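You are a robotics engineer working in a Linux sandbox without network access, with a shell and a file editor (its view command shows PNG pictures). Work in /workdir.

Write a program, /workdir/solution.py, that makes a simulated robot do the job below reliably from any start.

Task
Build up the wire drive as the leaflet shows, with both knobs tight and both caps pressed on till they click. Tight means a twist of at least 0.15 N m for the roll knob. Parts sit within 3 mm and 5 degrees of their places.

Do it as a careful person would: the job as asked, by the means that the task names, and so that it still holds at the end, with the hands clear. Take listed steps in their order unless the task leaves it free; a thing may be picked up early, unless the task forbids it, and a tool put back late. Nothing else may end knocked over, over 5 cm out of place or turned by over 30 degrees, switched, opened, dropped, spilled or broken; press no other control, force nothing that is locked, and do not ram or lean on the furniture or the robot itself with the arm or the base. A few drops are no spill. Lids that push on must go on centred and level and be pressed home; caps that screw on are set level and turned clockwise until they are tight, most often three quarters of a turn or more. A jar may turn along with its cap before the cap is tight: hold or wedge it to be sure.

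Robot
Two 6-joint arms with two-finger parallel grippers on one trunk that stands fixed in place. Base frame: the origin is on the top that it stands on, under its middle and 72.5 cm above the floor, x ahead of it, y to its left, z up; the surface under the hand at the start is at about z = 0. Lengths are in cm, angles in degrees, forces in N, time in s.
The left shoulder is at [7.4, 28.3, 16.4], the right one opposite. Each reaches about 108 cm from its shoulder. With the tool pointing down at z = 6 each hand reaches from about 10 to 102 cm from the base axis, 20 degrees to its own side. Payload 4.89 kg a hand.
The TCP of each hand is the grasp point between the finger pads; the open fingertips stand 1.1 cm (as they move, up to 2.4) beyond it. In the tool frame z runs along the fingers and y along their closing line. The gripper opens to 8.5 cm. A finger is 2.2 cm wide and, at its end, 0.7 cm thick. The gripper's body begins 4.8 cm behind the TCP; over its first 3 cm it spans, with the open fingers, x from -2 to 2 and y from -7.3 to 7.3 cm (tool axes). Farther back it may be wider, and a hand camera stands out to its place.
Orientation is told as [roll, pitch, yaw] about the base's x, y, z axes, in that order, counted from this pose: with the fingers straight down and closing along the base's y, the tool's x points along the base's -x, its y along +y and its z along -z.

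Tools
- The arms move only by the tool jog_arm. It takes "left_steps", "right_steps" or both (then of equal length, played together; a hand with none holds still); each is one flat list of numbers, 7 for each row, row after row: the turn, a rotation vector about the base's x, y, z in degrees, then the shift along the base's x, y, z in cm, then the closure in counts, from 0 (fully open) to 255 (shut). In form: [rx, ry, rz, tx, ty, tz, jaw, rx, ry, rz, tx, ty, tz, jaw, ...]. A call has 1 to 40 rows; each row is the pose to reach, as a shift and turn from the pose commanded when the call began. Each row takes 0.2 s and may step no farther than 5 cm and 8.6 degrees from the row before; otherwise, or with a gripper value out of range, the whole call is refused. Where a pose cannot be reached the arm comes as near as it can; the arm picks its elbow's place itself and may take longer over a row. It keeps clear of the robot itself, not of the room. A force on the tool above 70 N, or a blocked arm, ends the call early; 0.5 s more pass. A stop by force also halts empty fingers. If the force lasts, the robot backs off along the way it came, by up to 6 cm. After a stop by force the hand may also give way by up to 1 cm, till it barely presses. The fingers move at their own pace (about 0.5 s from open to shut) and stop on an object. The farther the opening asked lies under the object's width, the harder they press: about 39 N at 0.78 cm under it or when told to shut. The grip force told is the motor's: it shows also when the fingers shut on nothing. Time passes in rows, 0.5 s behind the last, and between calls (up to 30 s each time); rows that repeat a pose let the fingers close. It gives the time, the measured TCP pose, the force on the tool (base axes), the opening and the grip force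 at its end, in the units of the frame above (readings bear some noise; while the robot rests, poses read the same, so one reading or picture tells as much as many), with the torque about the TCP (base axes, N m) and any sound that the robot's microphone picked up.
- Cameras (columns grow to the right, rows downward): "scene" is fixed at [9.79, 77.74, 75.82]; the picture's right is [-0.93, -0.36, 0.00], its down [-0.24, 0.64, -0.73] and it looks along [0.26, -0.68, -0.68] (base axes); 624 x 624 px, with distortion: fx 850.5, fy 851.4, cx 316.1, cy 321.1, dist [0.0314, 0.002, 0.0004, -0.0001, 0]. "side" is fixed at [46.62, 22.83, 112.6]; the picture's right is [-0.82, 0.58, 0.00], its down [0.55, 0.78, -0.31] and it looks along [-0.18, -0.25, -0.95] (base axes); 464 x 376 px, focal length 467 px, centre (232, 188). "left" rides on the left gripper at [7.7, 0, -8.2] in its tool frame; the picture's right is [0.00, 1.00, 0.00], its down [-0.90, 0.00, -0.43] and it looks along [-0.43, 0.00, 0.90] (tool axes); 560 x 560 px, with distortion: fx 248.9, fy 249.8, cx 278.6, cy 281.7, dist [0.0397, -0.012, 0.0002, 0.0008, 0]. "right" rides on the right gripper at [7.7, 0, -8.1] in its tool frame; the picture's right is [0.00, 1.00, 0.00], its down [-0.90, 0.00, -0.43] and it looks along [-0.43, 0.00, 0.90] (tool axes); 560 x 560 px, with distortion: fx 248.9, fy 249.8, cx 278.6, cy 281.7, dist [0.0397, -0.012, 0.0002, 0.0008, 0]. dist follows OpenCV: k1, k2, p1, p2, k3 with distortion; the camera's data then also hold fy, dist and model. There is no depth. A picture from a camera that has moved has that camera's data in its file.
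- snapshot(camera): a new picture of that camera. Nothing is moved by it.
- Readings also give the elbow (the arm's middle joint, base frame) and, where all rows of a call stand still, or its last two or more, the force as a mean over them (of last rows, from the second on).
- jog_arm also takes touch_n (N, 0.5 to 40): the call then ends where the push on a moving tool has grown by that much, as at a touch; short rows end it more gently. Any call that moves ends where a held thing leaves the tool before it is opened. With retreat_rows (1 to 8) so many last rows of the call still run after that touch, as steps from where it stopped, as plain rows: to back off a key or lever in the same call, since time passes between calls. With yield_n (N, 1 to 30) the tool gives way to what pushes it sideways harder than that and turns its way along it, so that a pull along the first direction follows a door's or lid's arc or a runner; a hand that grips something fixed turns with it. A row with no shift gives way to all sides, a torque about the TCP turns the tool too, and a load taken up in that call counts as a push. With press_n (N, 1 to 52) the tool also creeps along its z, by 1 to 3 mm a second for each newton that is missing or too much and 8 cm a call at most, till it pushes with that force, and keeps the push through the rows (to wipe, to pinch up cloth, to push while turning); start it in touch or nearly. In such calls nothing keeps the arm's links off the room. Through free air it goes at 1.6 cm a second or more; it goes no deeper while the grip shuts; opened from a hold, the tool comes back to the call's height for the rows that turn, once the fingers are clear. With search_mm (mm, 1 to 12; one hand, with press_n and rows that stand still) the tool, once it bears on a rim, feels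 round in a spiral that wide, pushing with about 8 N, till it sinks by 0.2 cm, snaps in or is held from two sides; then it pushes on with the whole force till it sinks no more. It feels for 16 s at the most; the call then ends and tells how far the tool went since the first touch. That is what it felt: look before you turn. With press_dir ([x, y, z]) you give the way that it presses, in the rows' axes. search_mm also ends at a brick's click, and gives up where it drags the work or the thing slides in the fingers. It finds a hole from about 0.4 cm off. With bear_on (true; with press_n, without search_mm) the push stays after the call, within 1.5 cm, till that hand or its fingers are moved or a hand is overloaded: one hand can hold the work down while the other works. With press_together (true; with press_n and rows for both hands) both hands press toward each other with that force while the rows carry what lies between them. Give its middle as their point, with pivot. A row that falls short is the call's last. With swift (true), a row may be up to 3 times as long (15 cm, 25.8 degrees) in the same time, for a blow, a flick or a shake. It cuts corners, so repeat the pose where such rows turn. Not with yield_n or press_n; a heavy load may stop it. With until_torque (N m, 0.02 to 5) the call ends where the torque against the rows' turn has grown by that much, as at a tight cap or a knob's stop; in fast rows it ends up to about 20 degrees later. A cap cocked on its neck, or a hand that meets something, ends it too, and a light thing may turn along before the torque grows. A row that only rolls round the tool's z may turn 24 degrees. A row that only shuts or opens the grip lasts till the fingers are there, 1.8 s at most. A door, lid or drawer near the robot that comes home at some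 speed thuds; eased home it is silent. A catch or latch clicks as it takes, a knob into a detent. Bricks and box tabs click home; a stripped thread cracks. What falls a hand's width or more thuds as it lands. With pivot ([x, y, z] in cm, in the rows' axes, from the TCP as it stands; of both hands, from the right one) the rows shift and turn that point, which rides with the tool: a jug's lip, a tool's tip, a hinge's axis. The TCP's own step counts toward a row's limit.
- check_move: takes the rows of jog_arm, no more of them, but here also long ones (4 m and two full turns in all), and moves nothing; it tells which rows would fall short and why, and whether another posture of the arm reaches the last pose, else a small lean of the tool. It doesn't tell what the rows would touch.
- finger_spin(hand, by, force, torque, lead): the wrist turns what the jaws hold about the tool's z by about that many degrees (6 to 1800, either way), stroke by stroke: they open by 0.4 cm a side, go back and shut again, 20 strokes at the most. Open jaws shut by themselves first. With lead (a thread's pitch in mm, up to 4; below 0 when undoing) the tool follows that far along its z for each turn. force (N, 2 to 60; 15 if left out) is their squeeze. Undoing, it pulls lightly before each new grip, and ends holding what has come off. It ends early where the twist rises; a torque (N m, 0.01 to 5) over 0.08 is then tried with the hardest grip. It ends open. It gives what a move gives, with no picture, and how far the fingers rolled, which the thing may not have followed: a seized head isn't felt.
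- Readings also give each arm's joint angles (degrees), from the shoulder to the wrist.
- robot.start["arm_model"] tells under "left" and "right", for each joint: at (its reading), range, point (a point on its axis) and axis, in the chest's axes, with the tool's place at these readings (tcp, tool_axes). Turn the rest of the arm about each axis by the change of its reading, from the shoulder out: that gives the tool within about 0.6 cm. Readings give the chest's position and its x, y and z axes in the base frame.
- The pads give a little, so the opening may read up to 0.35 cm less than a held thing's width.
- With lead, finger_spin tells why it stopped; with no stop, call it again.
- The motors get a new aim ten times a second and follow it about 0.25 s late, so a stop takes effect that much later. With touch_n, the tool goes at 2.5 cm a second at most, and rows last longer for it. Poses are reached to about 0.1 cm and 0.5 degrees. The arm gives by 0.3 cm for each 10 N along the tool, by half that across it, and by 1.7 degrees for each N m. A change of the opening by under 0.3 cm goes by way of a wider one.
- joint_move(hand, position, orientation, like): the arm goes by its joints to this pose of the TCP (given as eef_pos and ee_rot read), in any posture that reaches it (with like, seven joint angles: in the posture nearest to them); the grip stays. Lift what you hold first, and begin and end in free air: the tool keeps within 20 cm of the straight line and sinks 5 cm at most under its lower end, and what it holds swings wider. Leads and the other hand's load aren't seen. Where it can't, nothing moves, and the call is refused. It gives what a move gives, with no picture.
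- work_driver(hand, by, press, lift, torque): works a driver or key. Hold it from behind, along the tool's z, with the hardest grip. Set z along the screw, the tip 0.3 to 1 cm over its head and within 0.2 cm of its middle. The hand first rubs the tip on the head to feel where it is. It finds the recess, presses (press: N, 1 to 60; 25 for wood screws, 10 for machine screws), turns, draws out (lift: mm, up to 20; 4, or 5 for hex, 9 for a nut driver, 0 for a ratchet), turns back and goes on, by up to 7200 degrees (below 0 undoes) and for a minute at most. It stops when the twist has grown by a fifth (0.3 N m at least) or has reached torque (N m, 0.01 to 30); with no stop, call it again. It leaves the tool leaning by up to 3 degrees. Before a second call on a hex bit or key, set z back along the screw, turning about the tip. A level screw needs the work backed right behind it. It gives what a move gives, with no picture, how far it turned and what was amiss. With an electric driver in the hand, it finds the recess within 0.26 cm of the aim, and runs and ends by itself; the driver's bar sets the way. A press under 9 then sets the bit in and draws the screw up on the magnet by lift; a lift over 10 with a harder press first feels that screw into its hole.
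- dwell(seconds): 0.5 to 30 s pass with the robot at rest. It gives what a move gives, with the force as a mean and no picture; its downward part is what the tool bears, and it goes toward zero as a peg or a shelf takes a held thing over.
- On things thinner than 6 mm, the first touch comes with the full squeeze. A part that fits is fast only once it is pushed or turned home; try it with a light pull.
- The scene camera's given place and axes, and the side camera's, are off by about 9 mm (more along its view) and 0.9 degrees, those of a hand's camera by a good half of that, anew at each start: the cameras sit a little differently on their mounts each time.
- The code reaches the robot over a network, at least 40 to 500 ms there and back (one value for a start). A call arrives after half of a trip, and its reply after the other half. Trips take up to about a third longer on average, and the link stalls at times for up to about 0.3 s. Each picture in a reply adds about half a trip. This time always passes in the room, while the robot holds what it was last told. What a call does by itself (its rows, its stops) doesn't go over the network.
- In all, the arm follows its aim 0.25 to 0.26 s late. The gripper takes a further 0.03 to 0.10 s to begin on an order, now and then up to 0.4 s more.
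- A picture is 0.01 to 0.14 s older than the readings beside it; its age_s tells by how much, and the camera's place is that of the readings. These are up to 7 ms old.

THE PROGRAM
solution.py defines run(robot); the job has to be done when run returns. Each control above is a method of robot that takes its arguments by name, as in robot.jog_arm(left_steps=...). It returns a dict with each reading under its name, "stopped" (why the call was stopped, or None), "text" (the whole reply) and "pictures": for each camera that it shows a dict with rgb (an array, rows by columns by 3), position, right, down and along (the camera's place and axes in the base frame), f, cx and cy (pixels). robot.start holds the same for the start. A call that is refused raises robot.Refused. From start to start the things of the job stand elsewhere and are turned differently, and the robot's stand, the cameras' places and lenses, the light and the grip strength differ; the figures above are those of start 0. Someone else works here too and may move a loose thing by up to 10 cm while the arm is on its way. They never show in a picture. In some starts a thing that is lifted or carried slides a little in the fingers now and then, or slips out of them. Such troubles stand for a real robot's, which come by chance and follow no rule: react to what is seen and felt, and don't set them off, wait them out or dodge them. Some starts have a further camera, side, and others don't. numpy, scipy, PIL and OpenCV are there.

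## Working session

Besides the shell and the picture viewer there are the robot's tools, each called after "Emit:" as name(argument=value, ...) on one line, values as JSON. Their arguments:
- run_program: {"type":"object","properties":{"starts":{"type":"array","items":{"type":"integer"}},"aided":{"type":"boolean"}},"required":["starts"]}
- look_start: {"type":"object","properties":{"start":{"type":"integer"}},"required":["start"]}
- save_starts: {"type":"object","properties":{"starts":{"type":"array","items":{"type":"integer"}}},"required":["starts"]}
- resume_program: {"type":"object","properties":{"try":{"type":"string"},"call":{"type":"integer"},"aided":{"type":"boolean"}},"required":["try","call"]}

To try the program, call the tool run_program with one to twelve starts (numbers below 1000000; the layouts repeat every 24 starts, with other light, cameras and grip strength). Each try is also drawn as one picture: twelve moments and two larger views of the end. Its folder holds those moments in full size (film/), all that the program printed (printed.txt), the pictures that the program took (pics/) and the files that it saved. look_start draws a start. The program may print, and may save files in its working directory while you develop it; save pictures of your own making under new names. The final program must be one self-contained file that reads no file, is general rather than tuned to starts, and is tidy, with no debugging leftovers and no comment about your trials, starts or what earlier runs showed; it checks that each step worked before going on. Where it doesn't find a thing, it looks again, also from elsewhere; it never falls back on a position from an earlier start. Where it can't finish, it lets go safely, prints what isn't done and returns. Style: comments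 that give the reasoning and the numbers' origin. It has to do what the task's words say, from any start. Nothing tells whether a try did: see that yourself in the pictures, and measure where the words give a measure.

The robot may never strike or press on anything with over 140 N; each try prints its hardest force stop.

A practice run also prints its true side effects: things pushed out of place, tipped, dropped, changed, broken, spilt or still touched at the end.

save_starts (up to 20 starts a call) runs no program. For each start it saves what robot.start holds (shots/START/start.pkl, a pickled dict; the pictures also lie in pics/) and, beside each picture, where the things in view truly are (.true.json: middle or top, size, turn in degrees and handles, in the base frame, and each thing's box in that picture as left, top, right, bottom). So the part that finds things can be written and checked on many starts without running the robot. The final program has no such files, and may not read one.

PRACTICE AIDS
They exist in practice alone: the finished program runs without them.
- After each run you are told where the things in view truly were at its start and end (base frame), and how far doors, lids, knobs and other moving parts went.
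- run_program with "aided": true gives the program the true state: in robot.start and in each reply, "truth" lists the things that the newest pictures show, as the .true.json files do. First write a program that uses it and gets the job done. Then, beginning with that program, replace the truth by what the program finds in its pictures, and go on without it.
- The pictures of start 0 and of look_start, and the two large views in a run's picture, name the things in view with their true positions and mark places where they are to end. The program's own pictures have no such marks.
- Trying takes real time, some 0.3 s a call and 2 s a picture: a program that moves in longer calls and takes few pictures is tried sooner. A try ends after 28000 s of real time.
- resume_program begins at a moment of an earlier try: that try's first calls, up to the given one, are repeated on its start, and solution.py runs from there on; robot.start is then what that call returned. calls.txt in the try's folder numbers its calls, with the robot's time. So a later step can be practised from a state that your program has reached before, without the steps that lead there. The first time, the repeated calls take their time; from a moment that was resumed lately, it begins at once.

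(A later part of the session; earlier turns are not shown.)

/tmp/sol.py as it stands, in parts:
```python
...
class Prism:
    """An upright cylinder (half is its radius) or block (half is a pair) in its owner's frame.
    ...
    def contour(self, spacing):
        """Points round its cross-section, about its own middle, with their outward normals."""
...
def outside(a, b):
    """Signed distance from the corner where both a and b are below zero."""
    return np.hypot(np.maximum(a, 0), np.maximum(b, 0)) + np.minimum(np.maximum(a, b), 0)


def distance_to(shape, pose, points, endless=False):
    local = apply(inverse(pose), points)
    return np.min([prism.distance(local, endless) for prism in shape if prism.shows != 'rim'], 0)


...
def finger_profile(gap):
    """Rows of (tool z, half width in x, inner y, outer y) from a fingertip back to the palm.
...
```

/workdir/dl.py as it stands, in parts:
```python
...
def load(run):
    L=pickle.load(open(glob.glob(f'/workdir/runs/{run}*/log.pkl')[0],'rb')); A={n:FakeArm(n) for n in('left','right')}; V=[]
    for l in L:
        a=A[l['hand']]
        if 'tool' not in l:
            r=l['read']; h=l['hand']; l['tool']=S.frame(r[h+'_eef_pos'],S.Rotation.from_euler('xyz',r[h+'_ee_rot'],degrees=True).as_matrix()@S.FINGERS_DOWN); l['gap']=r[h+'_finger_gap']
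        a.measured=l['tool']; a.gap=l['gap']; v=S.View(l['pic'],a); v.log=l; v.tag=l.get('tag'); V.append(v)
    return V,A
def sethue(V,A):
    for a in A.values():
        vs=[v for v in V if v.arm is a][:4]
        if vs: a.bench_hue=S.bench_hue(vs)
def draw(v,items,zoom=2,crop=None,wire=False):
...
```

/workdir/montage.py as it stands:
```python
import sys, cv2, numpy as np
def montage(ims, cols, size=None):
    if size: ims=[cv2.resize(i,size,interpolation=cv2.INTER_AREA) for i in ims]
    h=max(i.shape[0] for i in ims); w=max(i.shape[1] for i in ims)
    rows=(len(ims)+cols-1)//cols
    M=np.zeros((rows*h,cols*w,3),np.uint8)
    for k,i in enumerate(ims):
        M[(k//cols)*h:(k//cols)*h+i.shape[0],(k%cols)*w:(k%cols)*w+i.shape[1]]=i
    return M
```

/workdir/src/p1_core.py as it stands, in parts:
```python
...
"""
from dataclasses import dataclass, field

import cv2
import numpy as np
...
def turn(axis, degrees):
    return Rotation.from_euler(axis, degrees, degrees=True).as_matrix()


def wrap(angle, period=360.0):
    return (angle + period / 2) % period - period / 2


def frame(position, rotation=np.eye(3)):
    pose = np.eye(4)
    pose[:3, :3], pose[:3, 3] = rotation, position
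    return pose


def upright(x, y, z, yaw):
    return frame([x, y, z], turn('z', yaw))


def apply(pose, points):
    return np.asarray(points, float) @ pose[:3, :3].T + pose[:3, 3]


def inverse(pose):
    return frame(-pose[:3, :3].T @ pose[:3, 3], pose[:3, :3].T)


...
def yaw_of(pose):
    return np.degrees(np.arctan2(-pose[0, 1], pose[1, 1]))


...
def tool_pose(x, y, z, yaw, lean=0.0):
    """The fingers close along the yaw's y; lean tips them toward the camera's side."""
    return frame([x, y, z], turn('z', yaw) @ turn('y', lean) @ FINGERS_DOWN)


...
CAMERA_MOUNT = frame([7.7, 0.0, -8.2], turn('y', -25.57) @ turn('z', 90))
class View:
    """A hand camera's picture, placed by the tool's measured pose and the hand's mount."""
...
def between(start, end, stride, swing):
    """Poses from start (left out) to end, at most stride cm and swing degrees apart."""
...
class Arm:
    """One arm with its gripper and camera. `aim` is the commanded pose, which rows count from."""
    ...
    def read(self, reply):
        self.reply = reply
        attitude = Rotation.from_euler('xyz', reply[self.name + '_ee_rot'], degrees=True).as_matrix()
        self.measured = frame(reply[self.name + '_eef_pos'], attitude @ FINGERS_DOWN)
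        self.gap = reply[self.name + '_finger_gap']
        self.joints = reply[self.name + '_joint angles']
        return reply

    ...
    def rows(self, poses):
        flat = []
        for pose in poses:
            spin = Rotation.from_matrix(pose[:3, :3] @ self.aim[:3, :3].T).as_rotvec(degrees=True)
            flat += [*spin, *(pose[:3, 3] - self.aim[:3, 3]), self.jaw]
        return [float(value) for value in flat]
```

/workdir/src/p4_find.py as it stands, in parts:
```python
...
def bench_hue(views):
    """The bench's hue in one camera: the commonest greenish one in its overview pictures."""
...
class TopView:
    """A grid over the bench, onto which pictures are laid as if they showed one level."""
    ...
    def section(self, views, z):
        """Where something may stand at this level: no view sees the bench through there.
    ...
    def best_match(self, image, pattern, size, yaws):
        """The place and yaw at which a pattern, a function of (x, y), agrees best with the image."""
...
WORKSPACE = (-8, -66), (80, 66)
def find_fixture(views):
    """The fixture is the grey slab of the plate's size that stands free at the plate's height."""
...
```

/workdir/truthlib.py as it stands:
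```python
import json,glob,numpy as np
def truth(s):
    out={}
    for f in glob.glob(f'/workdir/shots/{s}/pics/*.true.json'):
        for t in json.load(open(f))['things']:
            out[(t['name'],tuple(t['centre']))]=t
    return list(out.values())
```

View /workdir/v/a.png

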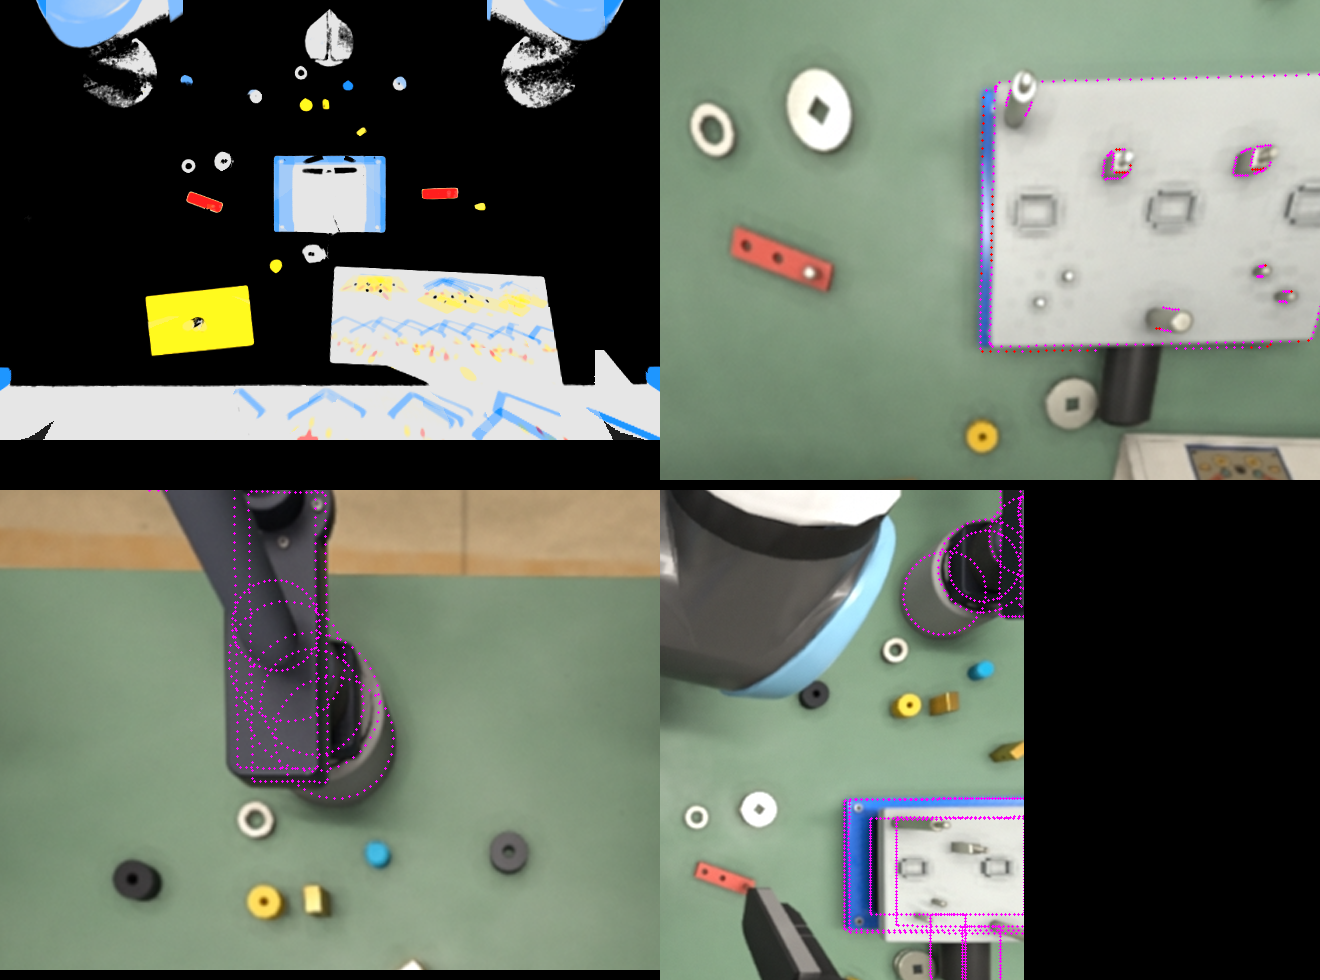

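```bash
cd /workdir && cat >> src/p4_find.py <<'EOF'


WALL = [Prism(100, 0, (100, 300), 0, 300, 'none')]
# The leaflet is an A3 sheet (42 x 29.7) that leans back to a height of 26.5; x runs up the sheet.
LEAFLET = [Prism(14.85, 0, (14.85, 21.0), -20, 0, 'none')]
LEAFLET_LEAN = frame(np.zeros(3), turn('y', -np.degrees(np.arcsin(26.5 / 29.7))))


def find_surroundings(views):
    """The wall and the leaflet, as (shape, pose) pairs."""
    top = TopView(*WORKSPACE, 0.5)
    filled, _ = top.section(views, 0.2)
    bench = top.points[cv2.erode((filled < 0.3).astype(np.uint8), np.ones((3, 3))) > 0]
    # The wall is the line that the most bench touches, with no bench behind it.
    lines = []
    for yaw in np.arange(-30, 30.1, 0.5):
        depth = bench @ turn('z', yaw)[:2, 0]
        limit = np.percentile(depth, 99.9)
        lines.append((np.sum(depth > limit - 2), limit + 0.5, yaw))
    _, limit, yaw = max(lines)
    wall = upright(0, 0, 0, yaw) @ frame([limit, 0, 0])
    found = [(WALL, wall)]

    def front_edge(x, y):
        distance = outside(-x, abs(y) - LEAFLET[0].half[1])
        return np.where(distance < 0, 1.0, -1.0) * (abs(distance) < 2) * (x < 12)

    filled *= apply(inverse(wall), np.dstack([top.points, filled * 0]))[..., 0] < -0.5
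    score, x, y, yaw = top.best_match(filled, front_edge, 27, np.arange(-60, 60.1, 1.5))
    if score > 0.5:
        found.append((LEAFLET, upright(x, y, 0, yaw) @ LEAFLET_LEAN))
    return found
EOF
cat > src/p5_plan.py <<'EOF'


# ---------------------------------------------------------------------------- room for the hand

# From the robot's arm model: the wrist's middle lies 24.2 behind the TCP, 13.3 beside the plane
# of the upper arm and forearm, and 10 ahead of the forearm's end. Its housings are 5.5 in radius.
WRIST_BACK, WRIST_ASIDE, WRIST_AHEAD, WRIST_RADIUS = 24.2, 13.3, 10.0, 5.5
TWIST_LIMIT = 165       # the last joint ends at 175
TRAVEL_HEIGHT = 16.5    # what is held then clears the fixture's highest pins by 1.5


@lru_cache(maxsize=None)
def hand_points(gap):
    """Points on the hand's surface in the tool frame, closest together at the fingertips."""
    profile = finger_profile(gap)[::-1]
    points = []
    for z in np.r_[profile[-1, 0] - np.arange(0, 3, 0.4), np.arange(-1.5, -8, -0.9)]:
        half, inner, outer = [np.interp(z, profile[:, 0], column) for column in profile[:, 1:].T]
        points += [(x, side * y, z) for side in (1, -1) for x in np.linspace(-half, half, 7)
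                   for y in np.linspace(inner, outer, 3 if z > -3 else 7)]
    # The palm and flange are some 4.3 in radius; the camera is a 4.5 cube behind its lens.
    points += [(4.3 * np.cos(a), 4.3 * np.sin(a), z) for a in np.radians(range(0, 360, 20)) for z in np.arange(-8, -22, -1.5)]
    cube = np.stack(np.meshgrid(*[np.linspace(-2.3, 2.3, 5)] * 2, np.linspace(-4, 0.5, 4)), -1).reshape(-1, 3)
    return np.vstack([points, apply(CAMERA_MOUNT, cube)])


def surface_points(shape):
    return np.vstack([prism.contour(1.0)[0] + [prism.x, prism.y, z]
                      for prism in shape if prism.shows != 'rim' for z in (prism.foot, prism.top)])


def gap_between(points, obstacles):
    """The least distance of these points from the obstacles, each taken to reach down to the bench."""
    return min(distance_to(shape, pose, points, endless=True).min() for shape, pose in obstacles)


def lean_of(pose):
    return np.degrees(np.arcsin(np.clip(pose[2, 0], -1, 1)))


def arm_heading(arm, pose):
    """Which way the arm's plane points when the tool is at this pose."""
    wrist = apply(pose, [0, 0, -WRIST_BACK])[:2] - arm.base
    aside = np.arcsin(min(WRIST_ASIDE / np.hypot(*wrist), 1.0))
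    return np.degrees(np.arctan2(wrist[1], wrist[0]) + arm.side * aside)


def twist_of(arm, pose):
    """About the last joint's angle at this pose."""
    return wrap(yaw_of(pose) - arm_heading(arm, pose))


def wrist_room(arm, pose, obstacles):
    """How far the wrist and the forearm's end stay from the obstacles."""
    joints = [(0, 0, 0), (-WRIST_AHEAD, 0, 0)] + [(-WRIST_AHEAD - back, arm.side * WRIST_ASIDE, 0) for back in (0, 8, 16)]
    place = frame(apply(pose, [0, 0, -WRIST_BACK]), turn('z', arm_heading(arm, pose)))
    return gap_between(apply(place, joints), obstacles) - WRIST_RADIUS


def swing(arm, start, goal, height, turning):
    """A way between two poses: up to `height`, round the arm's own base, and down.

    Going round keeps the hand out of the ring near the base that it cannot reach. The twist goes
    straight from one value to the other, so the last joint never passes its end; `turning`
    gives the part of the way (from, to) in which it does so.
    """
    ends = []
    for pose in (start, goal):
        x, y = pose[:2, 3] - arm.base
        ends.append(np.array([np.hypot(x, y), np.arctan2(y, x), max(height, pose[2, 3]), twist_of(arm, pose), lean_of(pose)]))
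    change = ends[1] - ends[0]
    count = int(np.ceil(max(np.linalg.norm(goal[:2, 3] - start[:2, 3]) / 8, abs(change[3]) / 25 / np.ptp(turning), 2)))
    way = [frame([*start[:2, 3], ends[0][2]], start[:3, :3])]
    for k in range(1, count):
        radius, bearing, z = (ends[0] + change * k / count)[:3]
        twist, lean = (ends[0] + change * np.interp(k / count, turning, (0, 1)))[3:]
        x, y = arm.base + radius * np.array([np.cos(bearing), np.sin(bearing)])
        yaw = twist + np.degrees(bearing)
        for _ in range(4):      # a leaning tool's yaw moves its wrist, and so the arm's heading
            yaw = twist + arm_heading(arm, tool_pose(x, y, z, yaw, lean))
        way.append(tool_pose(x, y, z, yaw, lean))
    return way + [frame([*goal[:2, 3], ends[1][2]], goal[:3, :3]), goal]
EOF
python - <<'EOF'
p='/workdir/src/p1_core.py'; s=open(p).read()
s=s.replace("from dataclasses import dataclass, field\n","from dataclasses import dataclass\nfrom functools import lru_cache\n")
s+='''
    def can_follow(self, way):
        """Asks the robot whether these poses are in reach and clear of its own body."""
        return 'fall short' not in self.robot.check_move(**{self.name + '_steps': self.rows(way)})['text']

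    def set_opening(self, gap):
        """The opening that the next rows ask for; it falls by 0.0336 cm a count."""
        self.jaw = float(np.clip((8.52 - gap) / 0.0336, 0, 255))

    def play(self, poses, **options):
        """One call of jog_arm. Returns why it ended early, or None."""
        reply = self.read(self.robot.jog_arm(**{self.name + '_steps': self.rows(poses)}, **options))
        stopped = reply['stopped'] or ('out of reach' if 'out of reach' in reply['text'] else None)
        if stopped or 'press_n' in options:
            self.aim = self.measured.copy()
        else:
            self.aim = poses[-1]
        return stopped

    def follow(self, way, stride=3.5, settle=0, **options):
        """Goes through the poses in short rows, and holds the last for `settle` rows more."""
        poses = [self.aim]
        for pose in way:
            if not np.allclose(pose, poses[-1], atol=0.01) or len(poses) == 1 and pose is way[-1]:
                poses += between(poses[-1], pose, stride, 8)
        poses = poses[1:] + poses[-1:] * settle
        # Twenty rows turn by less than half a turn, which a rotation vector tells without doubt.
        for first in range(0, len(poses), 20):
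            stopped = self.play(poses[first:first + 20], **options)
            if stopped:
                return stopped
        return None
'''
open(p,'w').write(s)
EOF
cat > src/dev_survey.py <<'EOF'

import pickle
def both(robot,arms,goals):
    paths=[between(a.aim,g,4,8) for a,g in zip(arms,goals)]; n=max(map(len,paths))+1
    o=robot.jog_arm(**{a.name+'_steps':a.rows(p+[p[-1]]*(n-len(p))) for a,p in zip(arms,paths)})
    for a,g in zip(arms,goals):
        a.read(o); a.aim=g
        if np.linalg.norm(a.measured[:3,3]-g[:3,3])>.7 or o['stopped']: print('FAR',a.name,g[:3,3],o['text'][-400:]); a.aim=a.measured.copy()
def park(a): 
    p=a.base+40*np.array([np.cos(np.radians(25)),a.side*np.sin(np.radians(25))]); return tool_pose(*p,36,0)
def run(robot):
    arms=[Arm(robot,'left'),Arm(robot,'right')]; LOG=[]; V=[]; T={}
    def look(a,tag):
        o=robot.snapshot(camera=a.name)
        LOG.append(dict(tag=tag,hand=a.name,pic=o['pictures'][a.name],truth=o.get('truth'),tool=a.measured,gap=a.gap,joints=[b.joints for b in arms]))
        for t in (o.get('truth') or []): T[tuple(t['centre'])]=t
        V.append(View(o['pictures'][a.name],a))
    try:
        for x,y,z,lean in((42,36,32,0),(28,36,30,25),(24,13,30,25),(42,13,32,0)):
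            both(robot,arms,[tool_pose(x,y*a.side,z,0,lean) for a in arms])
            for a in arms: look(a,'survey')
        for a in arms: a.bench_hue=bench_hue([v for v in V if v.arm is a])
        F=find_fixture(V); env=find_surroundings(V)
        for a in arms:
            b=arms[0] if a is arms[1] else arms[1]
            print('park',b.follow(swing(b,b.aim,park(b),30,(0,1))))
            for x,y,yaw,lean,z in((0,0,-90,0,17),(0,0,0,0,17),(0,0,90,0,17),(1,0,0,25,22)):
                g=F@tool_pose(x,y,z,yaw,lean); w=swing(a,a.aim,g,17,(0,1))
                if a.can_follow(w):
                    s=a.follow(w,settle=2); look(a,'cal')
                    if s: print(s)
                else: print('no cal',a.name,yaw,twist_of(a,g))
            # hard parts
            for t in T.values():
                c=np.array(t['centre'][:2]); r=c-a.base
                if np.hypot(*r)<25 or np.hypot(*c)<12:
                    out=[]
                    d0=np.degrees(np.arctan2(*(r if np.hypot(*r)<25 else c)[::-1]))
                    for lean in(0,20,35):
                        s=''
                        for dy in((-90,-45,0,45,90,180) if lean==0 else (-40,0,40)):
                            g=tool_pose(*c,2.5,d0+dy,lean); s+='+' if a.can_follow(swing(a,a.aim,g,17,(0,1))) else '-'
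                        out.append(s)
                    print(a.name,t['name'],c,'base %.0f mast %.0f'%(np.hypot(*r),np.hypot(*c)),out)
                elif np.hypot(*(c-b.base))<25:
                    print(a.name,t['name'],c,'far %.0f'%np.hypot(*r),''.join('+' if a.can_follow(swing(a,a.aim,tool_pose(*c,2.5,dy),17,(0,1))) else '-' for dy in(0,90,180,270)))
    finally: pickle.dump(LOG,open('log.pkl','wb'))
EOF
cat > t1.py <<'EOF'
from dl import *
V,A=load('009'); sethue(V,A)
for s,p in S.find_surroundings(V): print(p[:3,3],S.yaw_of(p))
env=S.find_surroundings(V)
L=[S.Prism(14.85,0,(14.85,21),-.1,0)]
cv2.imwrite('v/a.png',montage([draw(V[i],[(L,env[1][1]),([S.Prism(1,0,(1,60),0,.1)],env[0][1])],wire=True,zoom=1) for i in (0,1,6,7)],2))
print(S.lean_of(S.tool_pose(1,1,1,70,25)),S.yaw_of(S.tool_pose(1,1,1,70,25)))
print([k for k in V[0].log['truth']][:2] if isinstance(V[0].log['truth'],list) else V[0].log['truth'].keys())
EOF
python t1.py
```

```text
[68.56  0.6   0.  ] 0.5
[46.5 22.   0. ] -3.0000000000000004
24.999999999999996 70.0
[{'name': 'wire guide', 'centre': [32.8, 30.1, 1.2], 'size': [2.0, 1.2, 2.4], 'yaw': 101.0, 'tilt': 0, 'foot_top_z': [0.0, 2.4]}, {'name': 'wire guide', 'centre': [18.0, 6.4, 1.2], 'size': [2.0, 1.2, 2.4], 'yaw': 127.0, 'tilt': 0, 'foot_top_z': [0.0, 2.4]}]
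```

View /workdir/v/a.png

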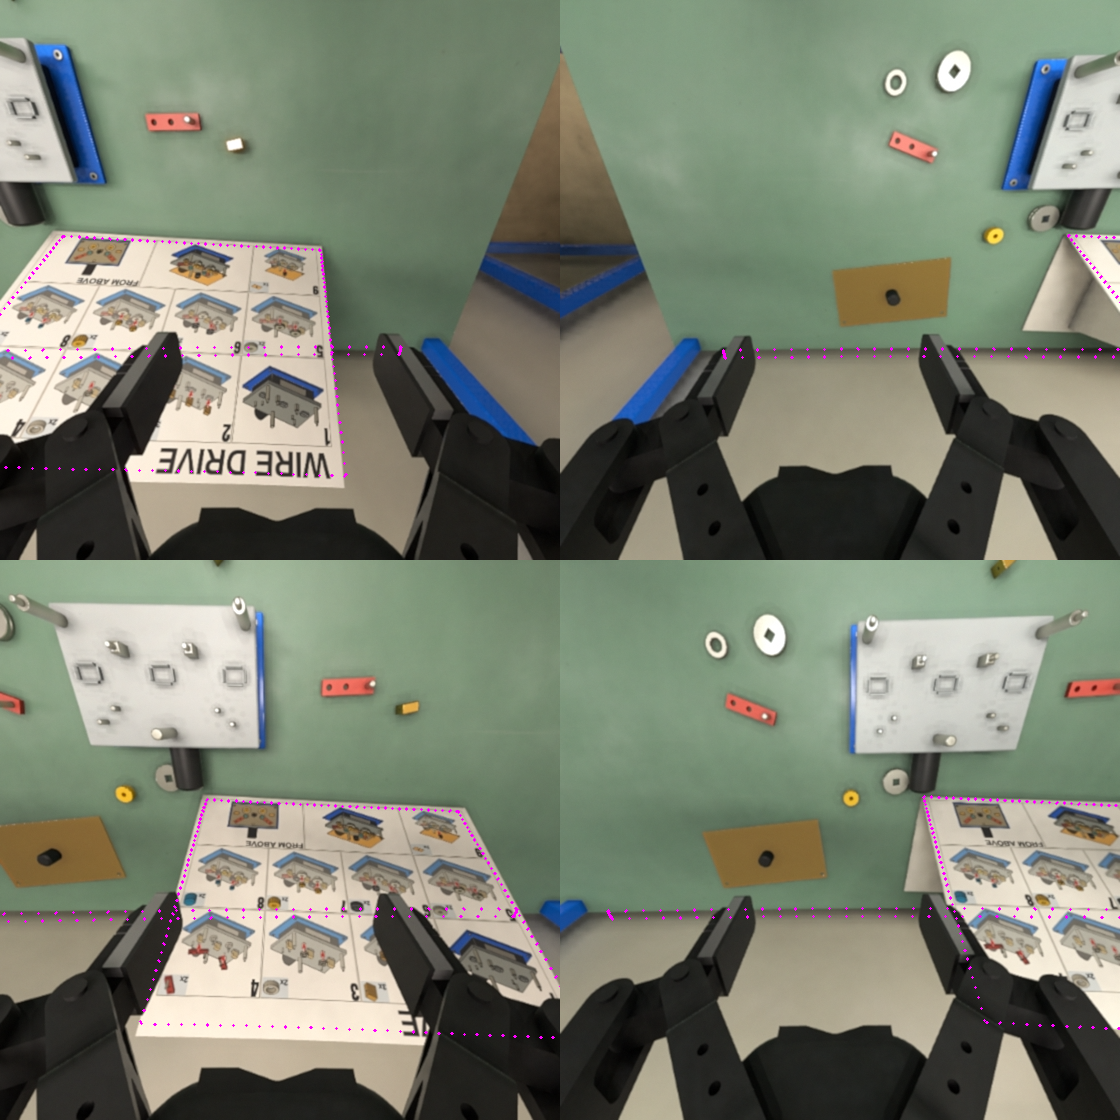

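```bash
cd /workdir && cat src/p*.py src/dev_survey.py > solution.py
```

```text
(no output)
```

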